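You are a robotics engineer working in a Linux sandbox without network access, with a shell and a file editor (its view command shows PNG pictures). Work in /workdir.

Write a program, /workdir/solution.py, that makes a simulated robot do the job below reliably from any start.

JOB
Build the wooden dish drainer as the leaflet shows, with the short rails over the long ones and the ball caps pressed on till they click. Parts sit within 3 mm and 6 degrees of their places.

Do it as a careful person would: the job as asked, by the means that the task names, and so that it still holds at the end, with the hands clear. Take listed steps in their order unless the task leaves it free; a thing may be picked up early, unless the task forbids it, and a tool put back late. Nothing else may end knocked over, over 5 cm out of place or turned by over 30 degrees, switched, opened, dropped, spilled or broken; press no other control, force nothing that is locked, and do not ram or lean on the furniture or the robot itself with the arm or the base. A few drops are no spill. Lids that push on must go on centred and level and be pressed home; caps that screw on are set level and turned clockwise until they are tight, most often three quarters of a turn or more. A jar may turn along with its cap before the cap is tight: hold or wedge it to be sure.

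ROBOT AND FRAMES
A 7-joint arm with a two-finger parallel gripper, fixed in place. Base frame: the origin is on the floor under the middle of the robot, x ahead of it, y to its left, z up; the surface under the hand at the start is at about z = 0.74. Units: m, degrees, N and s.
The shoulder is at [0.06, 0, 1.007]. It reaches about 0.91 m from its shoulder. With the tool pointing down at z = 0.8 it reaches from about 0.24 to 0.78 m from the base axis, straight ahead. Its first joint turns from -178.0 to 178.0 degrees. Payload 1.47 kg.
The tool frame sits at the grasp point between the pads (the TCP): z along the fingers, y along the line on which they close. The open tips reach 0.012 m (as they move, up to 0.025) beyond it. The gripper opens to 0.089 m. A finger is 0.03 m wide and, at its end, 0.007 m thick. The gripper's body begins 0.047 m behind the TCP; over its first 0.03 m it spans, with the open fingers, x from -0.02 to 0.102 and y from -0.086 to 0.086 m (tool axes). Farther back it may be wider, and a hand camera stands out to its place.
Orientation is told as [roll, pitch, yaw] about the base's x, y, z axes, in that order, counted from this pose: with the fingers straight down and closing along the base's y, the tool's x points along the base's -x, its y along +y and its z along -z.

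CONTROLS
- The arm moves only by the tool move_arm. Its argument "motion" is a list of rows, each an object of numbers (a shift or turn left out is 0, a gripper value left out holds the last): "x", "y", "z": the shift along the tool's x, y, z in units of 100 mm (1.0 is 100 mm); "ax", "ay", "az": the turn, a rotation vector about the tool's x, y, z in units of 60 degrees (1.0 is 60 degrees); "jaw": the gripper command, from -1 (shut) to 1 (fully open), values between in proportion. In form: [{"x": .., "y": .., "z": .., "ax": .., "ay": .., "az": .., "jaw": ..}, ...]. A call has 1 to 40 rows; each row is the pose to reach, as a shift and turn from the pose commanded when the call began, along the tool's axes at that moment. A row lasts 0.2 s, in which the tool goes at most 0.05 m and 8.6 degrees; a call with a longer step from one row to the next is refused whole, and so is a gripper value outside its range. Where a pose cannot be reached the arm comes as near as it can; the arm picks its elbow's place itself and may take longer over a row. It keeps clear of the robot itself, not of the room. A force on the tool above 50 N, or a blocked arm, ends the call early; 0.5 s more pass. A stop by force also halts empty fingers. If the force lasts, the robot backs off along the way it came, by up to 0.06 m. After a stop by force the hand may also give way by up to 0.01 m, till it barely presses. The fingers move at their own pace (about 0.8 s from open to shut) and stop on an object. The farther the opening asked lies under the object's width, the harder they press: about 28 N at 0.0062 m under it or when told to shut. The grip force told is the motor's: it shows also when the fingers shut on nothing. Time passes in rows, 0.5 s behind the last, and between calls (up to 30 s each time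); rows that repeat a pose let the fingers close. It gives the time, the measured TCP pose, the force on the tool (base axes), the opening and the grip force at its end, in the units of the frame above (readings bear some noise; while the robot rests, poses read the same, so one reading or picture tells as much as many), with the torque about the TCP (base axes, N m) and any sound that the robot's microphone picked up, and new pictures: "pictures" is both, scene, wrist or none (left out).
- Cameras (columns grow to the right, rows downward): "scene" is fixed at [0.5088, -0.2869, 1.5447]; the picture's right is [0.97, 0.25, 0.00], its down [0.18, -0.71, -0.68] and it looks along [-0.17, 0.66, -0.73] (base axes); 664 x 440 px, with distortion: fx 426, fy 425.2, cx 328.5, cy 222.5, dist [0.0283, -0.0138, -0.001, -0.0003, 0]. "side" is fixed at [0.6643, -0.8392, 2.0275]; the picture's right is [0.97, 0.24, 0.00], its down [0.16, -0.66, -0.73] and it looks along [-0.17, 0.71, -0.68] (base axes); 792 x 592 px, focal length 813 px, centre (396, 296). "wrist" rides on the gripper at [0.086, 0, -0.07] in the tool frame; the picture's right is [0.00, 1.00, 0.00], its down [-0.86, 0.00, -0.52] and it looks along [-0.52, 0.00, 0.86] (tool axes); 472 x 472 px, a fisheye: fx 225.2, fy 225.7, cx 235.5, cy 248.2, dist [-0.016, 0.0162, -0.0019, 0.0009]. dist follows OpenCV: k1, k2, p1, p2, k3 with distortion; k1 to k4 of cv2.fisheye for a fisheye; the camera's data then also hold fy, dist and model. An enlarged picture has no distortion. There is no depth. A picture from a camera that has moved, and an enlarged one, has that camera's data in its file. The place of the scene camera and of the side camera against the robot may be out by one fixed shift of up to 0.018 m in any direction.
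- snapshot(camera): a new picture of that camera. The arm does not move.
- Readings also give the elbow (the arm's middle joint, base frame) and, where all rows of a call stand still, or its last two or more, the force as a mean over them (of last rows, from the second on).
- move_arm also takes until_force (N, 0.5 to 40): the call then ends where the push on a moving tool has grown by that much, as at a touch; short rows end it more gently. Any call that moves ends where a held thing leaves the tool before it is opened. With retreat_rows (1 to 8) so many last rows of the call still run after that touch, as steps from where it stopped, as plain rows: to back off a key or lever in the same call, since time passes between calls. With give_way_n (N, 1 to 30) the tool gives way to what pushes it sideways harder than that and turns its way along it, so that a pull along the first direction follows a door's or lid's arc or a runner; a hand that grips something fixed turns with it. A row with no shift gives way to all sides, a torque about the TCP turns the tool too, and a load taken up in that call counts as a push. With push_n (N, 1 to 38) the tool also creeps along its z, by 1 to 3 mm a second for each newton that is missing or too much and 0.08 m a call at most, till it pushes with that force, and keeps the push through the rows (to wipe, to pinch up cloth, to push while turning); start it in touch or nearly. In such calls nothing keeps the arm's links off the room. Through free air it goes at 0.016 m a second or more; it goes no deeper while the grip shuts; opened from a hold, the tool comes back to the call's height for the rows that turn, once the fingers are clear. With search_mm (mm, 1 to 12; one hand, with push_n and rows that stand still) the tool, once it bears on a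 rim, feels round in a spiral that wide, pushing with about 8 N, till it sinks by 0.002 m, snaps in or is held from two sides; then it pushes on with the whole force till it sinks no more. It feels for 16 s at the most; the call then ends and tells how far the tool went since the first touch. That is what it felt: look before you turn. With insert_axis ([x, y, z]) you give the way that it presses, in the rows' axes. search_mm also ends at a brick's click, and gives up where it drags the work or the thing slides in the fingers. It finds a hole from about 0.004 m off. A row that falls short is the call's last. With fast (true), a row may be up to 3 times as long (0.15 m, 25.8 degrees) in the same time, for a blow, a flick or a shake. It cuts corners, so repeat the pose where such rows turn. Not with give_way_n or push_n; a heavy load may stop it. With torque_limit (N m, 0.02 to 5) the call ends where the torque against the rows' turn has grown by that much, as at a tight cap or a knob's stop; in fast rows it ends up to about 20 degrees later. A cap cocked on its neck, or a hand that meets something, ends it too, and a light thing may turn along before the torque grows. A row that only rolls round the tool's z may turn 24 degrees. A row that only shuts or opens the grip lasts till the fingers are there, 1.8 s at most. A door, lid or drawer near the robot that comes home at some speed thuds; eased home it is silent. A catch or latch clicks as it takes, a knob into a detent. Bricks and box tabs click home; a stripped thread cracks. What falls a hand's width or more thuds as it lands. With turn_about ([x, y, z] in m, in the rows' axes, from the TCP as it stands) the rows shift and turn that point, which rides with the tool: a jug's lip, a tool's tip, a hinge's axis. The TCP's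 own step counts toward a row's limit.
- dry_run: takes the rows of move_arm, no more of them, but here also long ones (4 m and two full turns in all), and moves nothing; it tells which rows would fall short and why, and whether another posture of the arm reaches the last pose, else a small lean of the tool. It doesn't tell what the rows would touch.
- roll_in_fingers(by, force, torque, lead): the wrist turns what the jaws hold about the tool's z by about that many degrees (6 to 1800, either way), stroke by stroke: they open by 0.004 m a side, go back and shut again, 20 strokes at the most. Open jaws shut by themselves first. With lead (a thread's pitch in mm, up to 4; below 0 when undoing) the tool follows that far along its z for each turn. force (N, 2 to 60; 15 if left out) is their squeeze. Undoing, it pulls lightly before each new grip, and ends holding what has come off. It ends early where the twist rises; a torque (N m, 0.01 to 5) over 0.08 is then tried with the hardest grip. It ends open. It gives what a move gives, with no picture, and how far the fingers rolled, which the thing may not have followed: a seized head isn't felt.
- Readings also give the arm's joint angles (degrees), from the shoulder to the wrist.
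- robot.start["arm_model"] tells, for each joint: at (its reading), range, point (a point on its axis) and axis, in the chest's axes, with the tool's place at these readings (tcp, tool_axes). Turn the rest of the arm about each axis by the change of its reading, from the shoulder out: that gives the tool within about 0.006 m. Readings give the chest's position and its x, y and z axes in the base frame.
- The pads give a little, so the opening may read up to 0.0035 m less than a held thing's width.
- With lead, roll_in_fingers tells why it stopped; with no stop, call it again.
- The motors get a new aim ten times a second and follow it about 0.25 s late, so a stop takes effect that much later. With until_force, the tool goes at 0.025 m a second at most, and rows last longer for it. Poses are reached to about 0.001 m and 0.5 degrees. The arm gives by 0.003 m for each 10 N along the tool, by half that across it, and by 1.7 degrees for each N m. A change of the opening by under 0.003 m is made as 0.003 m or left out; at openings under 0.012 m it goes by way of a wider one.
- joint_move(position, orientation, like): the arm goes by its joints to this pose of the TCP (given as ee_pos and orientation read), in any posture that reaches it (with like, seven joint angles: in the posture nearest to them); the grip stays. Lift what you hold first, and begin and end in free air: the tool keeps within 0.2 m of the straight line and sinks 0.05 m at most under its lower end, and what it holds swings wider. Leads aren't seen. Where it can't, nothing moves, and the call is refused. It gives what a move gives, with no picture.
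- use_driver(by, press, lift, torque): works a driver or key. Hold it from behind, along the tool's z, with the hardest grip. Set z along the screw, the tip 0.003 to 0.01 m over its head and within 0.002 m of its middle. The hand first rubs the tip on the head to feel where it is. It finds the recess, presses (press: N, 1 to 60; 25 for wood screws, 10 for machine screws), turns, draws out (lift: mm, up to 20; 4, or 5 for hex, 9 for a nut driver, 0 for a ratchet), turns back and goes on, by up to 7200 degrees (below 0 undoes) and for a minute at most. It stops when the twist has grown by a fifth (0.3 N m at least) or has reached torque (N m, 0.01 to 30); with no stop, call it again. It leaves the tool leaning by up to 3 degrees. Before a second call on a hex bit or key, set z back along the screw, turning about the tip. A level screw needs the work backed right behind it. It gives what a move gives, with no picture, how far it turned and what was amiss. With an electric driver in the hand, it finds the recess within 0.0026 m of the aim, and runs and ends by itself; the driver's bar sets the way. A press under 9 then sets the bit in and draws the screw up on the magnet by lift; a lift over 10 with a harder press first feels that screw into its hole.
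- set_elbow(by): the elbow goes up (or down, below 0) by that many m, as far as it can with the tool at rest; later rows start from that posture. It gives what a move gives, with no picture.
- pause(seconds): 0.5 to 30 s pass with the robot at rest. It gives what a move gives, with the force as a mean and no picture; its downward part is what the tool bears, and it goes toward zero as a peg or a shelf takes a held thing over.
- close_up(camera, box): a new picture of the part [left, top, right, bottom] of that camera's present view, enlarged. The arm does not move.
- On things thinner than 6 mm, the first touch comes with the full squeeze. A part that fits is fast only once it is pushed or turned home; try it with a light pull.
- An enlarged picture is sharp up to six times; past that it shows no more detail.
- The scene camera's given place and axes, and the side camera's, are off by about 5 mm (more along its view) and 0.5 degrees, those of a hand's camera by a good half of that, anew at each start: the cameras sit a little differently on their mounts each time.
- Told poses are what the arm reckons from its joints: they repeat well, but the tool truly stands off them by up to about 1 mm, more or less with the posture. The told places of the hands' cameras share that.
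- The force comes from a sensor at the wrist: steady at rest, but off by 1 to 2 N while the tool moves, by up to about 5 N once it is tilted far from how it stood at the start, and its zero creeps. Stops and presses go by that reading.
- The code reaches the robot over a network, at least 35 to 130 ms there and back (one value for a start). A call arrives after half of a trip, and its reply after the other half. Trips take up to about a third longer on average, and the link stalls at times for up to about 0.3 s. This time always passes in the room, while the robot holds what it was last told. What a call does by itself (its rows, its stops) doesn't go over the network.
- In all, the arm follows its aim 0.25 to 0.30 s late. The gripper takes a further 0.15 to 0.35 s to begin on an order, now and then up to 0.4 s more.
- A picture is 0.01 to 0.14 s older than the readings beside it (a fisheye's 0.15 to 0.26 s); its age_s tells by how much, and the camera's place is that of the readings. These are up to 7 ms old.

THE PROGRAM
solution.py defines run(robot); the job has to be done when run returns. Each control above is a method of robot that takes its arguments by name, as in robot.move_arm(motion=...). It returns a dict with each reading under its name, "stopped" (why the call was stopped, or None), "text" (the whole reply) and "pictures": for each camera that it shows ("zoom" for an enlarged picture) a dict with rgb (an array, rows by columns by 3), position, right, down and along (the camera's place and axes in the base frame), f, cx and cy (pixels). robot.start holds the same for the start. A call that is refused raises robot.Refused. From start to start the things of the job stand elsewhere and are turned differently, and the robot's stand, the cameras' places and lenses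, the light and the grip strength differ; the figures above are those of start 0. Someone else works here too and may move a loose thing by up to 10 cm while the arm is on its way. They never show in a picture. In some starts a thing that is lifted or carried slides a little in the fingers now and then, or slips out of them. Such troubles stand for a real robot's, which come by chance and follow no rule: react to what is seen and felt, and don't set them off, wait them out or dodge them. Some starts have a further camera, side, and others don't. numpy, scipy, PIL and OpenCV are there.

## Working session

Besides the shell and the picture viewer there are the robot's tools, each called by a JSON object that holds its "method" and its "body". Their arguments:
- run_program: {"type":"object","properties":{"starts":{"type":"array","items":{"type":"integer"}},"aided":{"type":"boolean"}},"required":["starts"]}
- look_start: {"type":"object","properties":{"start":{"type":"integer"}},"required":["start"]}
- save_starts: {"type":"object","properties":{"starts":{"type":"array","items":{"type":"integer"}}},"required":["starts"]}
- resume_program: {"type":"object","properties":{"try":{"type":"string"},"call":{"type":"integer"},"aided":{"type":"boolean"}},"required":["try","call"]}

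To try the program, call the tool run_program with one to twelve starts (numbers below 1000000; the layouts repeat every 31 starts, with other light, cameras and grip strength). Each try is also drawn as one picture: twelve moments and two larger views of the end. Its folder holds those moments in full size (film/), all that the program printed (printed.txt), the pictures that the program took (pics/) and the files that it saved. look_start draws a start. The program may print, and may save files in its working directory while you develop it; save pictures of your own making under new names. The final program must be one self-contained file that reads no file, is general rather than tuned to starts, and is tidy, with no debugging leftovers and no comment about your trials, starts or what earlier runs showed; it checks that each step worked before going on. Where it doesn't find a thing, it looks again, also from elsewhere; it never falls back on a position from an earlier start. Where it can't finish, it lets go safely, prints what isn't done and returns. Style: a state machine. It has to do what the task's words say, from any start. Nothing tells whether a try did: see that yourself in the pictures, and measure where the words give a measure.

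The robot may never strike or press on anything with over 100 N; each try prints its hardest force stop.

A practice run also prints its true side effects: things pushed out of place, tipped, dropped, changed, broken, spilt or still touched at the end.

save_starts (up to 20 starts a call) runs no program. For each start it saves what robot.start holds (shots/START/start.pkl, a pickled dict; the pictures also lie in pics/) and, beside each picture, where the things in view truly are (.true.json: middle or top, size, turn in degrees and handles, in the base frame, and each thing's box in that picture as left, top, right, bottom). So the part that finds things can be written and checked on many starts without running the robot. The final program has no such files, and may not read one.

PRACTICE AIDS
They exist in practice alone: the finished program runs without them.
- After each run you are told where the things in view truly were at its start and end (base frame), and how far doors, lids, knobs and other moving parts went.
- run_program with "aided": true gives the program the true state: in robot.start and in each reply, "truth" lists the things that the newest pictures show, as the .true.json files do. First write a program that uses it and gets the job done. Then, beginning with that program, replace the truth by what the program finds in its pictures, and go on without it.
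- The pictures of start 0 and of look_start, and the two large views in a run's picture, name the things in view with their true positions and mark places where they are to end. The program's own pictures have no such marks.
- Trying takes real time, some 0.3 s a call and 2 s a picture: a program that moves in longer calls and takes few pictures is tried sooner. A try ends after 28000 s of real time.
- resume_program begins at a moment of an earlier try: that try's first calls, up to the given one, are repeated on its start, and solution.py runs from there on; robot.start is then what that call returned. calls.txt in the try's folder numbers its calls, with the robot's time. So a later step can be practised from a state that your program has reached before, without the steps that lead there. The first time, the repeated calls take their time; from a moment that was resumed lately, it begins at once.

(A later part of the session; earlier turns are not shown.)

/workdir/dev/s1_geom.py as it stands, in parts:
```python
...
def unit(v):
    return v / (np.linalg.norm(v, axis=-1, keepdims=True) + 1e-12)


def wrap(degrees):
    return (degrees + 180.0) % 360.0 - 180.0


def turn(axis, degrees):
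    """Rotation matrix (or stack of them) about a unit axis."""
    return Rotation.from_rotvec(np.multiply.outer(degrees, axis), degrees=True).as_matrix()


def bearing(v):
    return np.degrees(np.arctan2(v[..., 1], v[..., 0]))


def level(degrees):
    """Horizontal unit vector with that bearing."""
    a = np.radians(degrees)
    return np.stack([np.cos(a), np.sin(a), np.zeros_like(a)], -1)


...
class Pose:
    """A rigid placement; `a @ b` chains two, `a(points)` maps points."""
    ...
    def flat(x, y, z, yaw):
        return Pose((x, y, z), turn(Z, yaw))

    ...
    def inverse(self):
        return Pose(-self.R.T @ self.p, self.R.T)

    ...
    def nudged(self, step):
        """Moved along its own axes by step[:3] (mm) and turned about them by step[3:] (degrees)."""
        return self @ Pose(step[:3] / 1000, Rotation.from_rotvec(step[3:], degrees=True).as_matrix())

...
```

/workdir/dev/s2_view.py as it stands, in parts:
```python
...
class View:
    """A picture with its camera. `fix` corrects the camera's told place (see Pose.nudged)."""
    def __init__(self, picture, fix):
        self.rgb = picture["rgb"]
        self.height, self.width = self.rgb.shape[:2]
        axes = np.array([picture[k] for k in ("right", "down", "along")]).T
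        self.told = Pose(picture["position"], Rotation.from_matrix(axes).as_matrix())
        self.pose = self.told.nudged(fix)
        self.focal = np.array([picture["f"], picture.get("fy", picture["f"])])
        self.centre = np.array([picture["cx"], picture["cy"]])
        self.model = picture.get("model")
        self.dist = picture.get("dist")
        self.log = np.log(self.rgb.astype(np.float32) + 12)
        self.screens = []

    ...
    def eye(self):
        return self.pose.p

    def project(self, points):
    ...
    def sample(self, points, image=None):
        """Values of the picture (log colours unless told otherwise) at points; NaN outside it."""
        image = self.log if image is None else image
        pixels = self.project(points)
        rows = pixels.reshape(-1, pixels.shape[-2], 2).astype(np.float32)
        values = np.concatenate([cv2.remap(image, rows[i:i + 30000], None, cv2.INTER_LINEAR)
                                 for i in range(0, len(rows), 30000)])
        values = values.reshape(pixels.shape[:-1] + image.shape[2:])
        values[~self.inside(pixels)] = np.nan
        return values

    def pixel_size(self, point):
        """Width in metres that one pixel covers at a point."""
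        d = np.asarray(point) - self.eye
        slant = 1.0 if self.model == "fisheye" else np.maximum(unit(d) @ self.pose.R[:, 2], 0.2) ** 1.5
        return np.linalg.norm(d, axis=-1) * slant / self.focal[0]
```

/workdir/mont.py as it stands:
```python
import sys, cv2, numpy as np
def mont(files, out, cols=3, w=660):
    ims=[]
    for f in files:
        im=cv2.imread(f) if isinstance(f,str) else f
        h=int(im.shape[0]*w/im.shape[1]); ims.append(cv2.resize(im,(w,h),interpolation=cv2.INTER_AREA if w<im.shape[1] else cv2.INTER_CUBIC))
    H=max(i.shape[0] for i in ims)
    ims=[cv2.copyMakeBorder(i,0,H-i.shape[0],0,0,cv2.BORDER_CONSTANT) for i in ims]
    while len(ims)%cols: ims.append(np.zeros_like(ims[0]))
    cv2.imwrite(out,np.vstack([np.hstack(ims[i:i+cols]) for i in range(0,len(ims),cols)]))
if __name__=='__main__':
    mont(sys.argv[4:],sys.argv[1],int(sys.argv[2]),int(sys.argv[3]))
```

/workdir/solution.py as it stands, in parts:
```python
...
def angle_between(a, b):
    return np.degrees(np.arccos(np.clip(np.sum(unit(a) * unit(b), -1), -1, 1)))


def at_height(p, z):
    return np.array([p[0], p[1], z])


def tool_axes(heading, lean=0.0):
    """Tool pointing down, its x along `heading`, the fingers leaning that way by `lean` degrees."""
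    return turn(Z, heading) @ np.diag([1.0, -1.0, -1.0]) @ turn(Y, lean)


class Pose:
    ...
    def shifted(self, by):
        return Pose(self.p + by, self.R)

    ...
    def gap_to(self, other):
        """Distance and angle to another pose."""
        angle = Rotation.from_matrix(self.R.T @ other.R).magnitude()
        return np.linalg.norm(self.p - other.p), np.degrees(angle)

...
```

View /workdir/v/m1.png

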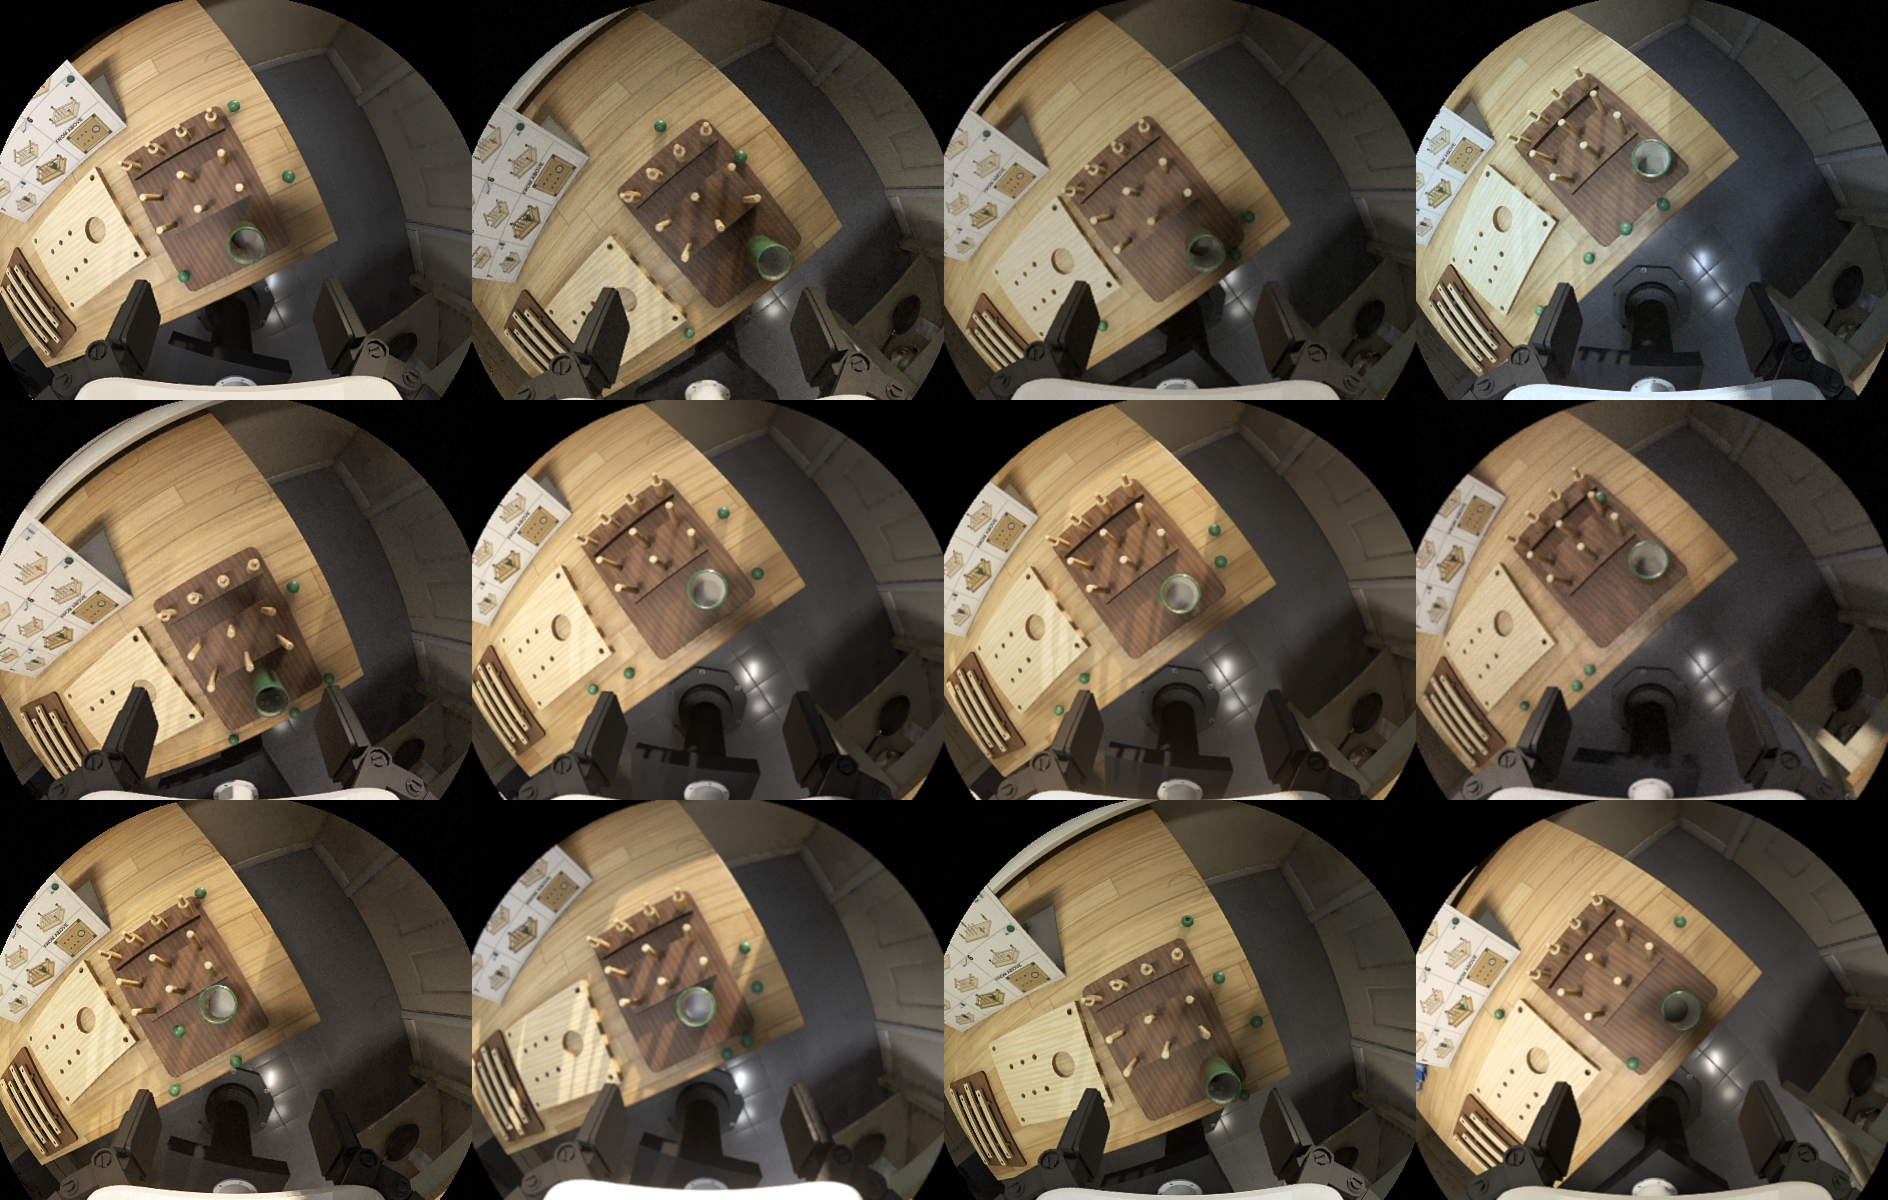

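```bash
cd /workdir; cat > dev/off.py <<'E'
import pickle,sys,glob
sys.path.insert(0,'/workdir')
from mont import mont
for f in sorted(glob.glob('/workdir/dev/s[0-9]*.py')): exec(compile(open(f).read(),f,'exec'))
def rect(v,pose,xr,yr,res,grid=0.02):
    u,w=np.meshgrid(np.arange(*xr,res),np.arange(yr[1],yr[0],-res))
    im=np.nan_to_num(v.sample(pose(np.stack([u,w,0*u],-1)),v.rgb.astype(np.float32)))[...,::-1].astype(np.uint8).copy()
    if grid:
        ov=im.copy()
        for g in np.arange(np.ceil(xr[0]/grid)*grid,xr[1],grid):
            k=int(round((g-xr[0])/res)); cv2.line(ov,(k,0),(k,9999),(255,128,0),1); cv2.putText(im,f'{g*1000:.0f}',(k,10),0,.33,(0,255,255)); cv2.putText(ov,f'{g*1000:.0f}',(k,10),0,.33,(0,255,255))
        for g in np.arange(np.ceil(yr[0]/grid)*grid,yr[1],grid):
            k=int(round((yr[1]-g)/res)); cv2.line(ov,(0,k),(9999,k),(255,128,0),1); cv2.putText(im,f'{g*1000:.0f}',(0,k),0,.33,(0,255,255)); cv2.putText(ov,f'{g*1000:.0f}',(0,k),0,.33,(0,255,255))
        im=cv2.addWeighted(im,.65,ov,.35,0)
    return im
def truth(r,name): return [t for t in r['truth'] if name in t['name']]
E
python3 - <<'E'
exec(open('dev/off.py').read())
ims=[]
for s in (41,39):
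    L=pickle.load(open(f'runs/006_start{s}/log.pkl','rb'))
    P=truth(L[1],'peg'); c=np.mean([t['centre'] for t in P],0)
    v=View(L[1]['pictures']['wrist'],np.zeros(6))
    ims.append(rect(v,Pose.flat(c[0],c[1],.752,P[0]['yaw']),(-.16,.16),(-.22,.18),.0006))
    P=truth(L[3],'rail'); c=np.mean([t['centre'] for t in P],0)
    v=View(L[3]['pictures']['wrist'],np.zeros(6))
    ims.append(rect(v,Pose.flat(c[0],c[1],.752,P[0]['yaw']-90),(-.16,.16),(-.2,.2),.0006))
mont(ims,'v/m1.png',4,ims[0].shape[1])
L=pickle.load(open('runs/005_start1/log.pkl','rb'))
Zs=[r['pictures']['zoom'] for tag,r,st in L if tag=='postz']
ims=[]
v=View(Zs[5],np.zeros(6))
for z in (.752,.762,.772):
    ims.append(rect(v,Pose.flat(.44,-.315,z,-90),(-.16,.16),(-.22,.18),.0006))
mont(ims,'v/m2.png',3,ims[0].shape[1])
E
```

```text
(no output)
```

View /workdir/v/m1.png

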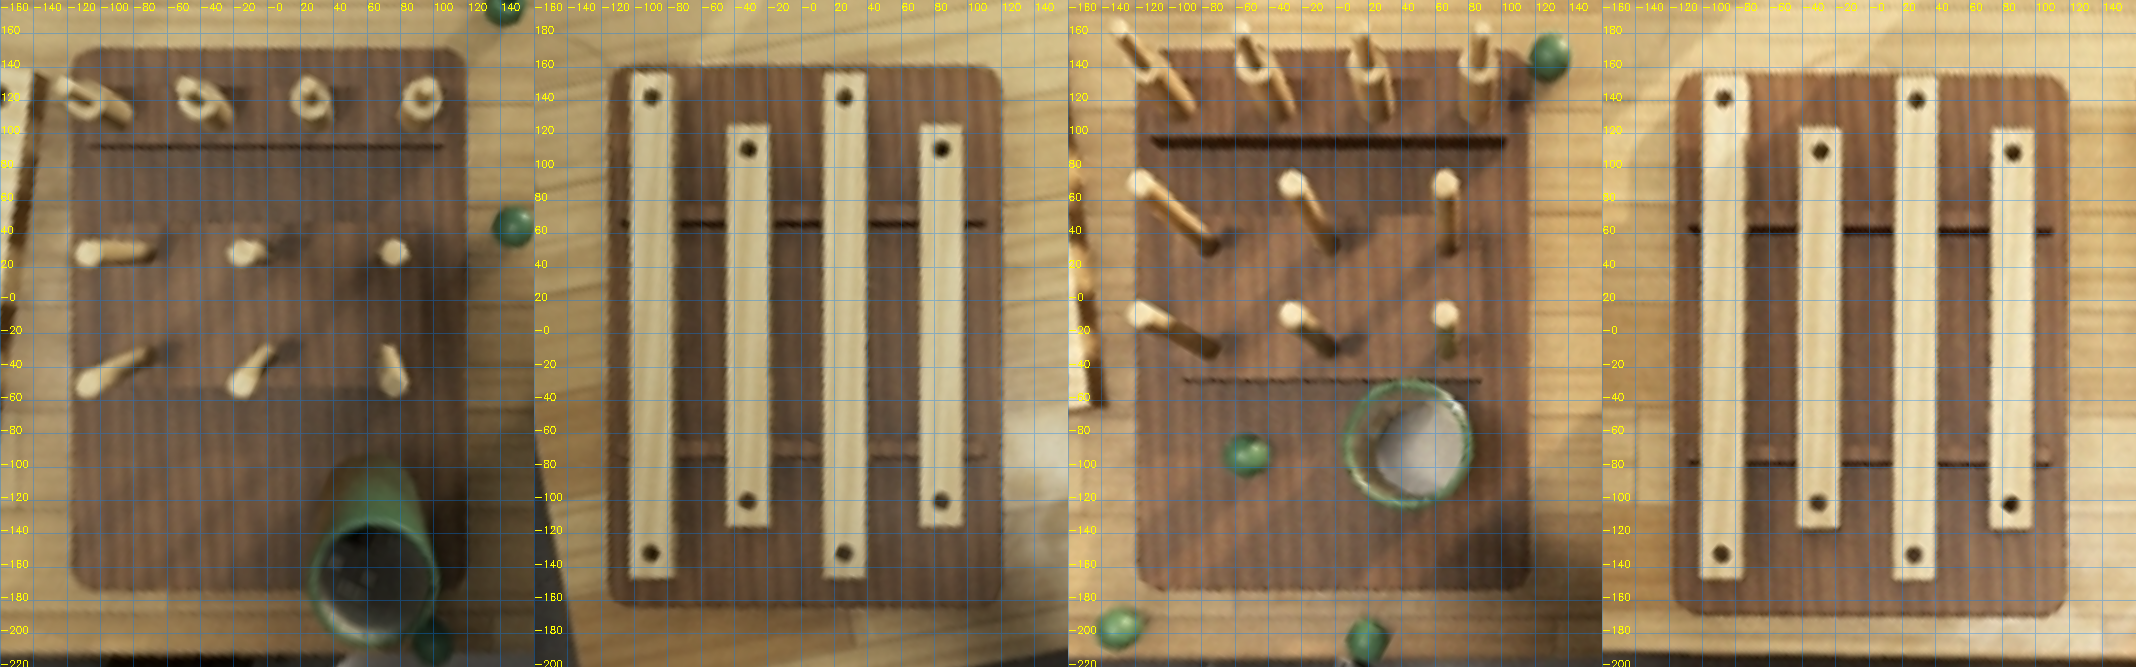

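```bash
cd /workdir
cat > dev/s3_edges.py <<'E'


# ---------------------------------------------------------------- solids and edge models

class Box:
    """An oriented box, used both as an obstacle and as something that blocks the view."""

    def __init__(self, pose, low, high, owner=None):
        low, high = np.array(low, float), np.array(high, float)
        self.pose = pose @ Pose((low + high) / 2)
        self.half = np.abs(high - low) / 2
        self.owner = owner

    def moved(self, pose):
        return Box(pose @ self.pose, -self.half, self.half, self.owner)

    def distance(self, points):
        q = np.abs((points - self.pose.p) @ self.pose.R) - self.half
        return np.linalg.norm(np.maximum(q, 0), axis=-1) + np.minimum(q.max(-1), 0)

    def hides(self, eye, points, slack=0.002):
        start = (eye - self.pose.p) @ self.pose.R
        if np.all(np.abs(start) < self.half):
            return np.zeros(points.shape[:-1], bool)
        way = (points - eye) @ self.pose.R + 1e-12
        a, b = (-self.half - start) / way, (self.half - start) / way
        enter, leave = np.minimum(a, b).max(-1), np.maximum(a, b).min(-1)
        return (enter < leave) & (leave > 0) & (enter < 1 - slack / np.linalg.norm(way, axis=-1))


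BRIGHT, DARK, EITHER = 1.0, -1.0, 0.0


def edge_rows(points, tangents, outward, sign):
    """Edge samples as rows: point, tangent, outward direction, and whether the inside is BRIGHT or DARK."""
    points, tangents, outward = np.broadcast_arrays(points, tangents, outward)
    return np.column_stack([points, tangents, outward, np.full(len(points), sign)])


def line_edges(a, b, outward, sign, spacing):
    a, b = np.array(a, float), np.array(b, float)
    count = max(2, int(np.linalg.norm(b - a) / spacing))
    return edge_rows(a + np.outer((np.arange(count) + 0.5) / count, b - a), unit(b - a), outward, sign)


def arc_edges(centre, radius, sign, count=16, middle=0.0, span=360.0):
    angles = middle + span * ((np.arange(count) + 0.5) / count - 0.5)
    return edge_rows(np.array(centre) + radius * level(angles), level(angles + 90), level(angles), sign)


def rectangle_edges(length, width, z, sign, spacing, corner=0.002):
    a, b = length / 2, width / 2
    sides = [line_edges((corner - a, s * b, z), (a - corner, s * b, z), s * Y, sign, spacing) for s in (1, -1)]
    ends = [line_edges((s * a, corner - b, z), (s * a, b - corner, z), s * X, sign, spacing) for s in (1, -1)]
    return np.vstack(sides + ends)


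def place_edges(edges, pose):
    return np.column_stack([pose(edges[:, :3]), edges[:, 3:6] @ pose.R.T, edges[:, 6:9] @ pose.R.T, edges[:, 9]])


def turned_edges(sections, eye, sign):
    """Outline of a turned part, given as (radius, from z, to z) sections, seen from `eye` in its own frame."""
    facing, away = bearing(eye), np.hypot(eye[0], eye[1])
    rows = []
    for i, (radius, low, high) in enumerate(sections):
        spread = np.degrees(np.arccos(min(radius / away, 1.0)))
        for side in (facing - spread, facing + spread):
            foot = radius * level(side)
            rows.append(line_edges(foot + low * Z, foot + high * Z, level(side), sign, 0.004))
        for z, up, neighbour in ((low, -1, i - 1), (high, 1, i + 1)):
            if 0 <= neighbour < len(sections) and sections[neighbour][0] > radius:
                continue
            face_shows = up * (eye[2] - z) > 0
            rows.append(arc_edges(z * Z, radius, sign, 12, facing + 180 * face_shows, 150))
    edges = np.vstack(rows)
    shown = np.ones(len(edges), bool)
    steps = np.arange(0.003, 0.06, 0.002)[:, None, None]
    probes = edges[:, :3] + steps * unit(eye - edges[:, :3])
    for radius, low, high in sections:
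        within = (np.hypot(probes[..., 0], probes[..., 1]) < radius - 0.0005)
        shown &= ~np.any(within & (probes[..., 2] > low) & (probes[..., 2] < high), 0)
    return edges[shown]


# ---------------------------------------------------------------- finding and fitting

def ground_grid(centre, half, z, step):
    """Points of a level square, rows along y and columns along x."""
    ticks = np.arange(-half, half + step / 2, step)
    x, y = np.meshgrid(centre[0] + ticks, centre[1] + ticks)
    return np.stack([x, y, np.full_like(x, z)], -1)


def search_flat(view, edges, z, centre, half, yaws, step=0.0025, count=1):
    """The best placements (score, pose) of a level edge model within `half` of `centre`."""
    size = int(np.linalg.norm(edges[:, :2], axis=1).max() / step) + 2
    grid = ground_grid(centre, half + size * step, z + edges[:, 2].mean(), step)
    grey = np.log(view.sample(grid)[..., 1:].mean(-1) + 12)
    grey[view.hidden(grid)] = np.nan
    slope = np.nan_to_num(np.dstack(np.gradient(grey)[::-1])).astype(np.float32)
    slope = cv2.GaussianBlur(slope, (0, 0), 0.7)
    slope = cv2.GaussianBlur(slope / (np.linalg.norm(slope, axis=-1, keepdims=True) + 0.04), (0, 0), 0.6)
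    scores = []
    for yaw in yaws:
        turned = place_edges(edges, Pose(R=turn(Z, yaw)))
        cells = np.round(turned[:, :2] / step).astype(int) + size
        pattern = np.zeros((2 * size + 1, 2 * size + 1, 2), np.float32)
        np.add.at(pattern, (cells[:, 1], cells[:, 0]), -turned[:, 9:] * turned[:, 6:8] / len(edges))
        scores.append(cv2.matchTemplate(slope, pattern, cv2.TM_CCORR))
    best, which = np.max(scores, 0), np.argmax(scores, 0)
    found = []
    for _ in range(count):
        row, col = np.unravel_index(np.argmax(best), best.shape)
        x, y, _ = grid[row + size, col + size]
        found.append((float(best[row, col]), Pose.flat(x, y, z, yaws[which[row, col]])))
        cv2.circle(best, (int(col), int(row)), int(0.02 / step), -1.0, -1)
    return found


def observe_edges(view, edges, reach):
    """Looks across each placed edge sample for the nearest strong edge in the picture.

    Returns which samples are in sight, which of those showed an edge, and where the edges were seen.
    """
    points, tangents = edges[:, :3], edges[:, 3:6]
    across = unit(np.cross(tangents, points - view.eye))
    across *= np.sign(np.sum(across * edges[:, 6:9], -1, keepdims=True) + 1e-9)
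    pixel = view.pixel_size(points)
    step = np.maximum(pixel * 0.6, reach / 14)
    ticks = np.arange(-18, 19)
    probes = points[:, None] + (step[:, None] * ticks)[..., None] * across[:, None]
    slide = (np.maximum(pixel, 0.0002)[:, None] * tangents)[:, None]
    profile = np.mean([view.sample(probes + k * slide) for k in (-1, 0, 1)], 0)
    in_sight = ~np.isnan(profile[:, 12:-12]).any((1, 2)) & ~view.hidden(points)
    profile = np.where(np.isnan(profile), np.nan_to_num(profile[:, 18:19]), profile)
    slope = ndimage.gaussian_filter1d(profile, 1.5, axis=1, order=1)
    slope /= ndimage.gaussian_filter1d(profile, 8, axis=1) + 20
    strength = np.where(edges[:, 9:] == EITHER, np.sqrt(np.mean(slope ** 2, -1)), -edges[:, 9:] * slope.mean(-1))
    offsets = np.abs(ticks) * step[:, None] / np.maximum(reach, 2 * pixel)[:, None]
    peaks = (strength >= np.roll(strength, 1, 1)) & (strength > np.roll(strength, -1, 1)) & (offsets <= 1)
    merit = np.where(peaks, np.sqrt(np.maximum(strength, 0)) * (1 - 0.5 * offsets ** 2), 0)
    k = np.clip(np.argmax(merit, 1), 1, len(ticks) - 2)
    rows = np.arange(len(edges))
    before, top, after = (strength[rows, k + d] for d in (-1, 0, 1))
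    shift = ticks[k] + np.clip((before - after) / (2 * (before - 2 * top + after) - 1e-9), -0.5, 0.5)
    seen = in_sight & (merit[rows, k] > 0) & (top > 0.009)
    return in_sight, seen, points + (shift * step)[:, None] * across


def edge_errors(eye, rays, edges):
    """How far each ray passes from its edge, in mm."""
    return np.sum(unit(np.cross(edges[:, 3:6], rays)) * (edges[:, :3] - eye), -1) * 1000


class Fit:
    """Fits an edge model to pictures.

    `model(eye)` gives the edges in the thing's frame; `spread` is how far (mm, degrees) the pose may be off
    along and about the axes of `frame` (by default its own), with 0 for what is known.
    """

    def __init__(self, model, pose, views, spread, reaches, frame=None):
        spread = np.array(spread, float)
        free = spread > 0
        frame = pose if frame is None else frame
        mount = frame.inverse() @ pose
        change = np.zeros(6)

        def posed(values):
            change[free] = values
            return frame.nudged(change) @ mount

        def errors(values):
            guess = posed(values)
            return np.concatenate([edge_errors(view.eye, rays, place_edges(edges, guess)) / noise
                                   for view, edges, rays, noise in self.sightings])

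        values = np.zeros(free.sum())
        for reach in reaches:
            self.pose = posed(values)
            in_sight = self._observe(model, views, reach)
            for _ in range(4):
                now = errors(values)
                slopes = np.array([errors(values + 0.01 * d) - now for d in np.eye(len(values))]).T / 0.01
                weights = 1 / (1 + (now / 1.5) ** 2) / 4
                stiffness = slopes.T @ (slopes * weights[:, None]) + np.diag(spread[free] ** -2.0)
                values = values - np.linalg.solve(stiffness, slopes.T @ (weights * now) + values / spread[free] ** 2)
        self.pose = posed(values)
        self.change = change
        self.doubt = np.zeros(6)
        self.doubt[free] = np.sqrt(np.diag(np.linalg.inv(stiffness)))
        self.support = int(np.sum(np.abs(errors(values)) < 2))
        self.share = self.support / max(in_sight, 12)

    def _observe(self, model, views, reach):
        self.sightings, total = [], 0
        for view in views:
            edges = model(self.pose.inverse()(view.eye))
            in_sight, seen, points = observe_edges(view, place_edges(edges, self.pose), reach)
            noise = 1000 * np.maximum(view.pixel_size(points[seen]) * 0.3, max(reach / 8, 0.00012))
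            self.sightings.append((view, edges[seen], unit(points[seen] - view.eye), noise))
            total += in_sight.sum()
        return total
E
python3 - <<'E'
s=open('dev/s2_view.py').read()
s=s.replace("        self.log = np.log(self.rgb.astype(np.float32) + 12)\n","")
s=s.replace('self.rgb = picture["rgb"]','self.rgb = picture["rgb"].astype(np.float32)')
s=s.replace("(log colours unless told otherwise)","(or of another image of its size)").replace("self.log if image","self.rgb if image")
s+='''
    def hidden(self, points):
        """Which points lie behind something that is known to stand in the way."""
        blocked = np.zeros(points.shape[:-1], bool)
        for box in self.screens:
            blocked |= box.hides(self.eye, points)
        return blocked
'''
open('dev/s2_view.py','w').write(s)
E
cat >> dev/off.py <<'E'
def draw(v,edges,pose=None,scale=2,col=(0,0,255),im=None):
    if im is None: im=cv2.resize(v.rgb[...,::-1].astype(np.uint8),None,fx=scale,fy=scale,interpolation=cv2.INTER_CUBIC)
    P=edges[:,:3] if pose is None else pose(edges[:,:3])
    for u in (v.project(P)+.5)*scale-.5:
        if np.all(np.abs(u)<5000): cv2.circle(im,(int(u[0]*16),int(u[1]*16)),16,col,-1,cv2.LINE_AA,4)
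    return im
E
cat > dev/t1.py <<'E'
exec(open('/workdir/dev/off.py').read())
import time
HOLES=[(x,y,0) for x in(-.132,.132) for y in (-.102,.102)]+[(x,y,0) for x in(-.088,-.044,0) for y in (-.04,.04)]
BE=np.vstack([rectangle_edges(.3,.24,0,BRIGHT,.012)]+[arc_edges(h,.0072,DARK,12) for h in HOLES]+[arc_edges((.072,0,0),.0303,DARK,32)])
TE=rectangle_edges(.236,.324,0,DARK,.008,.016)
def RE(L): return np.vstack([rectangle_edges(L,.024,0,BRIGHT,.008)]+[arc_edges((s*(L/2-.014),0,0),.0055,DARK,16) for s in (1,-1)])
for s in range(31,43):
    L=pickle.load(open(f'runs/006_start{s}/log.pkl','rb'))
    tb=truth(L[0],'board')[0]; out=[]
    for k,cam in ((0,'scene'),(0,'wrist'),(2,'wrist')):
        v=View(L[k]['pictures'][cam],np.zeros(6)); t=time.time()
        f=search_flat(v,BE,.764,(.35,.2),.5,np.arange(-180,180,3.),count=2)
        F=Fit(lambda e:BE,f[0][1],[v],[10,10,0,0,0,3],[.006,.003,.002])
        out.append(f"{f[0][0]:.2f}/{f[1][0]:.2f} {np.round((F.pose.p-tb['centre'])[:2]*1000,0)} {wrap(F.pose.yaw-tb['yaw']):.1f} sh{F.share:.2f} {time.time()-t:.1f}s")
    print(s,' | '.join(out)); out=[]
    v=View(L[1]['pictures']['wrist'],np.zeros(6))
    P=truth(L[1],'peg'); c=Pose.flat(*np.mean([t['centre'] for t in P],0),P[0]['yaw'])([0,-.012,0])
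    f=search_flat(v,TE,.752,v.eye,.3,np.arange(0,180,2.),count=2); F=Fit(lambda e:TE,f[0][1],[v],[10,10,0,0,0,3],[.006,.003,.002])
    out.append(f"tray {f[0][0]:.2f}/{f[1][0]:.2f} {np.round((F.pose.p-c)[:2]*1000,0)} {(F.pose.yaw-P[0]['yaw']+90)%180-90:.1f} sh{F.share:.2f}")
    v=View(L[3]['pictures']['wrist'],np.zeros(6))
    for nm,ln in (('long',.292),('short',.232)):
        E=RE(ln); f=search_flat(v,E,.772,v.eye,.4,np.arange(0,180,2.),count=3)
        o=nm+' '+'/'.join(f'{a:.2f}' for a,b in f)
        for a,b in f[:2]:
            F=Fit(lambda e:E,b,[v],[10,10,0,0,0,3],[.006,.003,.002])
            o+=f" {min(np.linalg.norm((F.pose.p-t['centre'])[:2]) for t in truth(L[3],nm))*1000:.0f}mm sh{F.share:.2f}"
        out.append(o)
    print('    ',' | '.join(out))
E
python3 dev/t1.py
```

```text
31 0.66/0.36 [  6. -14.] -0.5 sh0.60 1.8s | 0.59/0.29 [-5. -1.] -0.2 sh0.57 1.6s | 0.67/0.30 [2. 6.] -0.1 sh0.87 1.7s
     tray 0.60/0.47 [7. 3.] -0.1 sh0.61 | long 0.76/0.74/0.60 7mm sh0.94 7mm sh0.92 | short 0.77/0.77/0.64 7mm sh0.99 8mm sh0.90
32 0.76/0.39 [ 2. 13.] 0.0 sh0.54 1.6s | 0.72/0.32 [-4. -0.] 0.2 sh0.37 1.6s | 0.68/0.30 [0. 1.] 0.4 sh0.50 1.5s
     tray 0.49/0.49 [-49.   3.] -0.1 sh0.50 | long 0.81/0.80/0.60 3mm sh0.80 3mm sh0.81 | short 0.80/0.79/0.67 2mm sh0.80 3mm sh0.78
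33 0.59/0.32 [ 7. 16.] 0.5 sh0.39 1.5s | 0.68/0.32 [-3. -4.] -0.4 sh0.51 1.5s | 0.70/0.32 [4. 4.] -0.0 sh0.79 1.7s
     tray 0.56/0.49 [9. 0.] -0.3 sh0.54 | long 0.81/0.80/0.61 5mm sh0.82 5mm sh0.82 | short 0.83/0.78/0.67 6mm sh0.82 5mm sh0.84
34 0.51/0.27 [-5. 26.] -0.5 sh0.33 1.7s | 0.50/0.26 [-4.  3.] -0.3 sh0.41 1.6s | 0.67/0.30 [ 7. -0.] -0.0 sh0.89 1.7s
     tray 0.59/0.49 [ 4. -5.] 0.1 sh0.67 | long 0.76/0.74/0.60 7mm sh0.91 6mm sh0.87 | short 0.79/0.79/0.66 7mm sh0.82 7mm sh0.76
35 0.67/0.36 [ 18. -18.] 0.9 sh0.51 1.6s | 0.66/0.31 [-2. -5.] 0.9 sh0.88 1.6s | 0.69/0.34 [0. 4.] 0.9 sh0.86 1.4s
     tray 0.63/0.45 [7. 1.] 0.1 sh0.49 | long 0.76/0.74/0.60 5mm sh0.93 5mm sh0.78 | short 0.78/0.77/0.66 4mm sh0.84 5mm sh0.84
36 0.72/0.30 [-10.   4.] 0.6 sh0.93 1.8s | 0.55/0.26 [ 2. -3.] 0.3 sh0.51 1.6s | 0.69/0.28 [-4.  0.] 0.2 sh0.84 1.7s
     tray 0.55/0.55 [-4.  1.] 0.4 sh0.44 | long 0.76/0.76/0.59 6mm sh0.83 5mm sh0.90 | short 0.80/0.77/0.65 5mm sh0.83 5mm sh0.91
37 0.57/0.28 [-16.  22.] 0.4 sh0.42 1.6s | 0.63/0.30 [-0. -1.] 0.3 sh0.58 1.8s | 0.69/0.31 [-2.  2.] 0.3 sh0.86 1.6s
     tray 0.57/0.57 [-1.  1.] -0.0 sh0.69 | long 0.82/0.80/0.63 2mm sh0.84 2mm sh0.90 | short 0.81/0.81/0.69 2mm sh0.91 2mm sh0.74
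38 0.66/0.39 [7. 7.] -0.4 sh0.84 2.2s | 0.62/0.30 [-1. -3.] -0.3 sh0.61 2.0s | 0.66/0.31 [-1.  2.] -0.2 sh0.76 2.0s
     tray 0.67/0.46 [-0.  0.] 0.2 sh0.60 | long 0.74/0.74/0.59 3mm sh0.81 4mm sh0.81 | short 0.76/0.76/0.64 3mm sh0.84 3mm sh0.79
39 0.68/0.29 [2. 8.] 0.2 sh0.43 2.2s | 0.64/0.31 [ 1. -3.] -0.1 sh0.53 2.2s | 0.66/0.26 [-3. -1.] -0.0 sh0.58 2.2s
     tray 0.64/0.51 [-1.  1.] 0.0 sh0.88 | long 0.79/0.77/0.62 6mm sh0.80 5mm sh0.81 | short 0.78/0.76/0.69 6mm sh0.85 6mm sh0.80
40 0.58/0.33 [-22.   4.] 0.5 sh0.40 2.2s | 0.54/0.28 [-0. -7.] 1.0 sh0.46 2.2s | 0.72/0.38 [-3.  4.] 0.4 sh0.74 2.4s
     tray 0.57/0.49 [1. 5.] 0.1 sh0.75 | long 0.76/0.76/0.60 6mm sh0.86 6mm sh0.83 | short 0.80/0.78/0.66 6mm sh0.90 6mm sh0.84
41 0.58/0.34 [-4. 22.] 0.0 sh0.42 2.5s | 0.69/0.37 [1. 2.] -0.4 sh0.65 2.6s | 0.68/0.31 [-1. -2.] -0.2 sh0.78 2.4s
     tray 0.63/0.47 [ 1. -1.] -0.0 sh0.70 | long 0.74/0.74/0.60 4mm sh0.86 3mm sh0.82 | short 0.77/0.75/0.66 2mm sh0.84 3mm sh0.86
42 0.66/0.32 [ 6. 16.] 0.6 sh0.38 2.4s | 0.66/0.34 [-3.  7.] 0.3 sh0.63 2.2s | 0.67/0.34 [ 4. -8.] 0.3 sh0.77 2.4s
     tray 0.57/0.55 [-51.  -9.] 0.5 sh0.47 | long 0.78/0.75/0.59 8mm sh0.82 8mm sh0.85 | short 0.76/0.75/0.66 9mm sh0.83 8mm sh0.78
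```

```bash
cd /workdir
python3 - <<'E'
s=open('dev/s3_edges.py').read()
a=s.index('def search_flat'); b=s.index('    best, which')
s=s[:a]+'''def slope_map(view, grid):
    """Direction of the brightness slope over a level grid, its strength saturating at 1."""
    grey = np.log(view.sample(grid)[..., 1:].mean(-1) + 12)
    grey[view.hidden(grid)] = np.nan
    slope = np.nan_to_num(np.dstack(np.gradient(grey)[::-1])).astype(np.float32)
    slope = cv2.GaussianBlur(slope, (0, 0), 0.7)
    return cv2.GaussianBlur(slope / (np.linalg.norm(slope, axis=-1, keepdims=True) + 0.04), (0, 0), 0.6)


def search_flat(view, edges, z, centre, half, yaws, step=0.0025, count=1):
    """The best placements (score, pose) of a model of level edges within `half` of `centre`."""
    size = int(np.linalg.norm(edges[:, :2], axis=1).max() / step) + 2
    scores = 0
    for height in np.unique(edges[:, 2]):
        grid = ground_grid(centre, half + size * step, z + height, step)
        slope, layer = slope_map(view, grid), []
        for yaw in yaws:
            turned = place_edges(edges[edges[:, 2] == height], Pose(R=turn(Z, yaw)))
            cells = np.round(turned[:, :2] / step).astype(int) + size
            pattern = np.zeros((2 * size + 1, 2 * size + 1, 2), np.float32)
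            np.add.at(pattern, (cells[:, 1], cells[:, 0]), -turned[:, 9:] * turned[:, 6:8] / len(edges))
            layer.append(cv2.matchTemplate(slope, pattern, cv2.TM_CCORR))
        scores = scores + np.array(layer)
'''+s[b:]
open('dev/s3_edges.py','w').write(s)
E
cat > dev/s4_arm.py <<'E'


# ---------------------------------------------------------------- the arm

UPPER_ARM, FOREARM, FOREARM_KINK, WRIST_OFFSET, HAND_LENGTH = 0.2977, 0.3512, 12.75, 0.076, 0.247
FULL_GAP = 0.0889
POINTING_DOWN = np.diag([-1.0, 1.0, -1.0])


def tip_reach(gap):
    """How far the finger tips stand beyond the TCP at an opening."""
    return np.sqrt(0.055 ** 2 - (gap / 2 - 0.009) ** 2) - 0.030


def hand_boxes(gap):
    """The hand's solids in the tool frame, fingers first."""
    tip, inner, here = tip_reach(gap), gap / 2, Pose()
    boxes = []
    for s in (1, -1):
        boxes += [Box(here, (-0.016, s * inner, tip - 0.011), (0.016, s * (inner + 0.0075), tip)),
                  Box(here, (-0.016, s * inner, tip - 0.038), (0.016, s * (inner + 0.015), tip - 0.010))]
    for s in (1, -1):
        boxes += [Box(here, (-0.018, s * (inner + 0.004), tip - 0.055), (0.018, s * (inner + 0.026), tip - 0.036)),
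                  Box(here, (-0.016, s * (inner + 0.004), -0.085), (0.016, s * (0.056 + gap / 3), tip - 0.052))]
    return boxes + [Box(here, (-0.021, -0.052, -0.080), (0.021, 0.052, -0.046)),
                    Box(here, (-0.038, -0.052, -0.170), (0.038, 0.052, -0.080)),
                    Box(here, (-0.064, -0.020, -0.120), (-0.030, 0.020, -0.076)),
                    Box(here, (0.068, -0.020, -0.105), (0.110, 0.020, -0.046)),
                    Box(here, (0.030, -0.010, -0.135), (0.090, 0.010, -0.085))]


def skin(boxes, spacing=0.011):
    """Points spread over the surfaces of boxes."""
    points = []
    for box in boxes:
        ticks = [np.linspace(-h, h, max(2, int(np.ceil(2 * h / spacing)) + 1)) for h in box.half]
        grid = np.stack(np.meshgrid(*ticks), -1).reshape(-1, 3)
        points.append(box.pose(grid[np.any(np.isclose(np.abs(grid), box.half), 1)]))
    return np.vstack(points)


class Posture:
    """How the arm stands, with its elbow up, for a tool pose."""

    def __init__(self, shoulder, pose):
        axis = pose.R[:, 2]
        self.flange = pose.p - HAND_LENGTH * axis
        forearm = unit((self.flange - shoulder) * [1, 1, 0])
        for _ in range(6):
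            offset = unit(forearm - (forearm @ axis) * axis)
            self.wrist = self.flange - WRIST_OFFSET * offset
            way = self.wrist - shoulder
            self.span = np.linalg.norm(way)
            out = unit(way * [1, 1, 0])
            cosine = (UPPER_ARM ** 2 + self.span ** 2 - FOREARM ** 2) / (2 * UPPER_ARM * self.span)
            rise = np.arcsin(way[2] / self.span) + np.arccos(np.clip(cosine, -1, 1))
            self.elbow = shoulder + UPPER_ARM * (np.cos(rise) * out + np.sin(rise) * Z)
            dip = np.arctan2((self.wrist - self.elbow)[2], (self.wrist - self.elbow) @ out) - np.radians(FOREARM_KINK)
            forearm = np.cos(dip) * out + np.sin(dip) * Z
        self.bend = np.degrees(np.arccos(forearm @ axis))
        self.swivel = np.degrees(np.arccos(np.clip(np.cross(axis, offset) @ np.cross(out, Z), -1, 1)))
        self.roll = np.degrees(np.arctan2(-offset @ pose.R[:, 1], offset @ pose.R[:, 0]))

    @property
    def easy(self):
        """Within reach and well away from the joints' limits and the wrist's dead point."""
        return 0.19 < self.span < 0.636 and 18 < self.bend < 150 and self.swivel < 85 and abs(self.roll) < 155

    def spine(self):
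        """Points along the middle of the wrist and forearm."""
        return np.vstack([np.linspace(self.flange, self.wrist, 3), np.linspace(self.wrist, self.elbow, 6)])


class Arm:
    """Moves the tool in the base frame and keeps the latest readings."""

    def __init__(self, robot):
        self.robot = robot
        self.shoulder = np.array(robot.start["chest position"]) + robot.start["arm_model"]["point"][1]
        self.jaw = 1.0
        self.read(robot.start)
        self.aim = self.pose

    def read(self, reply):
        turned = Rotation.from_euler("xyz", reply["orientation"], degrees=True).as_matrix()
        self.pose = Pose(reply["ee_pos"], turned @ POINTING_DOWN)
        self.force = np.array(reply.get("mean force", reply["wrist_force"]))
        self.torque = np.array(reply["wrist_torque"])
        self.gap = reply["finger_gap"]
        self.joints = np.array(reply["joint angles"])
        self.reply = reply

    def posture(self, pose):
        return Posture(self.shoulder, pose)

    def polar(self, pose):
        """A pose as bearing, radius, height, lean (two) and twist, all told from the shoulder's axis."""
        out = pose.p - self.shoulder
        local = turn(Z, -bearing(out)) @ pose.R
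        lean = unit(np.cross(-Z, local[:, 2])) * angle_between(-Z, local[:, 2])
        twist = bearing(Rotation.from_rotvec(-lean, degrees=True).apply(local[:, 0]))
        return np.array([bearing(out), np.hypot(out[0], out[1]), pose.p[2], lean[0], lean[1], twist])

    def from_polar(self, polar):
        heading, radius, z, lean_x, lean_y, twist = polar
        lean = Rotation.from_rotvec([lean_x, lean_y, 0], degrees=True).as_matrix()
        return Pose(at_height(self.shoulder + radius * level(heading), z), turn(Z, heading) @ lean @ tool_axes(twist))

    def run(self, poses, **options):
        """Sends poses as rows. Returns why the arm stopped early, or None."""
        for first in range(0, len(poses), 40):
            batch, back = poses[first:first + 40], self.aim.inverse()
            rows = []
            for pose in batch:
                step = back @ pose
                values = np.r_[step.p * 10, Rotation.from_matrix(step.R).as_rotvec(degrees=True) / 60]
                rows.append(dict(zip(("x", "y", "z", "ax", "ay", "az"), values.tolist()), jaw=self.jaw))
            self.read(self.robot.move_arm(motion=rows, **options))
            if self.reply["stopped"]:
                self.aim = self.pose
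                return self.reply["stopped"]
            self.aim = batch[-1]
        return None

    def line(self, goal, step=0.02, rest=0, **options):
        """A straight move in rows of at most `step`, then `rest` rows standing still."""
        distance, angle = self.aim.gap_to(goal)
        count = int(max(1, np.ceil(distance / step), np.ceil(angle / 5)))
        swing = Rotation.from_matrix(self.aim.R.T @ goal.R).as_rotvec()
        poses = [Pose(self.aim.p + t * (goal.p - self.aim.p), self.aim.R @ Rotation.from_rotvec(t * swing).as_matrix())
                 for t in np.arange(1, count + 1) / count]
        return self.run(poses + [goal] * rest, **options)

    def set_gap(self, gap):
        self.jaw = float(np.clip(2 * gap / FULL_GAP - 1, -1, 1))

    def grip(self, gap):
        """Opens or shuts the fingers at rest."""
        self.set_gap(gap)
        self.run([self.aim] * 3)

    def jump(self, goal):
        """Goes to a pose by the joints, into the elbow-up posture."""
        angles = Rotation.from_matrix(goal.R @ POINTING_DOWN).as_euler("xyz", degrees=True)
        heading, *_, twist = self.polar(goal)
        self.read(self.robot.joint_move(position=goal.p.tolist(), orientation=angles.tolist(),
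                                        like=[float(heading), -15, 0, 115, 0, 65, float(-twist)]))
        self.aim = self.pose if self.reply["stopped"] else goal
E
cat > dev/dbg.py <<'E'


# ---- development only
import pickle, time
LOG=[]
_F=open('debug.txt','w')
def dbg(*a):
    print(*[np.array2string(x,precision=4,suppress_small=True,max_line_width=300) if isinstance(x,np.ndarray) else (round(float(x),4) if isinstance(x,(float,np.floating)) else x) for x in a],file=_F,flush=True)
E
cat > dev/e3.py <<'E'
def run(robot):
    a=Arm(robot)
    def show(t,goal=None):
        g=goal or a.aim
        e=g.inverse()@a.pose; P=a.posture(a.pose)
        dbg(t,'err',np.round((a.pose.p-g.p)*1000,1),np.round(Rotation.from_matrix(e.R).as_rotvec(degrees=True),2),'F',a.force,'T',a.torque,a.gap,a.reply['time_s'],a.joints[[2,4,5,6]],np.round([P.swivel,P.bend,P.roll,P.span],2),(a.reply['stopped'] or '')[:40],[k for k in a.reply if 'sound' in k])
    g=Pose((.46,-.195,.98),tool_axes(-90))
    a.jump(g); show('jump')
    for i in range(3): a.run([a.aim]); show('hold')
    for d,st in (((0,0,-.06),.03),((.0003,0,0),.01),((.0003,0,0),.01),((-.001,.0005,0),.01),((.05,0,.02),.04),((-.05,0,0),.01)):
        a.line(a.aim.shifted(d),st); show(str(d))
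        a.run([a.aim]); show('hold')
        a.run([a.aim]*3); show('hold')
    a.grip(.03); show('grip')
    g=Pose((.46,-.195,.84),tool_axes(-90))
    a.line(g,.015,rest=1); show('down')
    a.grip(0); show('shut')
    a.line(g.shifted((0,0,.04)),.01); show('up')
    for off in (0,.001,.002,.003,.012):
        a.line(g.shifted((off,0,.024)),.01,rest=1); show(f'over {off}')
        a.line(g.shifted((off,0,-.003)),.002,until_force=4); show('in',g); dbg(a.reply['stopped'])
        a.run([a.aim]*3); show('hold',g)
        a.line(a.aim.shifted((0,0,.025)),.01); show('up')
    a.line(g.shifted((.003,0,.024)),.01,rest=1); show(f'over {off}')
    a.line(g.shifted((.003,0,-.003)),.001,until_force=2); show('in',g)
    a.run([a.aim]*3,push_n=10,search_mm=5); show('search',g); dbg(a.reply['text'])
    a.aim=a.pose
    a.grip(.03); show('open',g)
    a.line(a.aim.shifted((0,0,.15)),.03); show('up')
    for h,l,p in ((-40,25,(.75,-.3,.93)),(60,30,(.5,-.2,1.0)),(-90,30,(.4,-.2,1.)),(-20,-30,(.4,-.2,1.)),(-20,20,(.28,-.1,1.))):
        a.jump(Pose(p,tool_axes(h,l))); show('lean'); dbg(a.polar(a.pose), a.from_polar(a.polar(a.pose)).gap_to(a.pose))
E
cat dev/s[0-4]*.py dev/dbg.py dev/e3.py > solution.py
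```

```text
(no output)
```

{"method": "run_program", "body": {"starts": [2], "aided": true}}

```text
start 2: the program crashed; ended at 89 s after 56 calls; force stops 0; side effects: none; picture: runs/007_start2/film.png
truly, at the start (base frame, m): drilled drainer board middle [0.526, 0.03, 0.752], turned -93.0 degrees; plate peg middle [0.46, -0.195, 0.807], turned -90.0 degrees; plate peg middle [0.46, -0.265, 0.807], turned -90.0 degrees; plate peg middle [0.46, -0.335, 0.807], turned -90.0 degrees; plate peg middle [0.52, -0.195, 0.807], turned -90.0 degrees; plate peg middle [0.52, -0.265, 0.807], turned -90.0 degrees; plate peg middle [0.52, -0.335, 0.807], turned -90.0 degrees; corner post middle [0.6, -0.178, 0.8], turned -90.0 degrees; corner post middle [0.6, -0.236, 0.8], turned -90.0 degrees; corner post middle [0.6, -0.294, 0.8], turned -90.0 degrees; corner post middle [0.6, -0.352, 0.8], turned -90.0 degrees; long rail middle [0.467, 0.478, 0.767], turned 4.0 degrees; short rail middle [0.472, 0.422, 0.767], turned 4.0 degrees; long rail middle [0.476, 0.367, 0.767], turned 4.0 degrees; short rail middle [0.481, 0.311, 0.767], turned 4.0 degrees; cutlery pot middle [0.369, -0.3, 0.807], turned 162.0 degrees
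truly, at the end (base frame, m): drilled drainer board middle [0.526, 0.03, 0.752], turned -93.0 degrees; plate peg middle [0.46, -0.194, 0.807], turned -71.0 degrees; plate peg middle [0.46, -0.265, 0.807], turned -90.0 degrees; plate peg middle [0.46, -0.335, 0.807], turned -90.0 degrees; plate peg middle [0.52, -0.195, 0.807], turned -90.0 degrees; plate peg middle [0.52, -0.265, 0.807], turned -90.0 degrees; plate peg middle [0.52, -0.335, 0.807], turned -90.0 degrees; corner post middle [0.6, -0.178, 0.8], turned -90.0 degrees; corner post middle [0.6, -0.236, 0.8], turned -90.0 degrees; corner post middle [0.6, -0.294, 0.8], turned -90.0 degrees; corner post middle [0.6, -0.352, 0.8], turned -90.0 degrees; long rail middle [0.467, 0.478, 0.767], turned 4.0 degrees; short rail middle [0.472, 0.422, 0.767], turned 4.0 degrees; long rail middle [0.476, 0.367, 0.767], turned 4.0 degrees; short rail middle [0.481, 0.311, 0.767], turned 4.0 degrees; cutlery pot middle [0.369, -0.3, 0.807], turned 162.0 degrees
Traceback (most recent call last):
  File "solution.py", line 568, in run
    a.jump(Pose(p,tool_axes(h,l))); show('lean'); dbg(a.polar(a.pose), a.from_polar(a.polar(a.pose)).gap_to(a.pose))
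    ~~~~~~^^^^^^^^^^^^^^^^^^^^^^^^
  File "solution.py", line 527, in jump
    self.read(self.robot.joint_move(position=goal.p.tolist(), orientation=angles.tolist(),
              ~~~~~~~~~~~~~~~~~~~~~^^^^^^^^^^^^^^^^^^^^^^^^^^^^^^^^^^^^^^^^^^^^^^^^^^^^^^^
Refused: it found no way there; nothing moved
```

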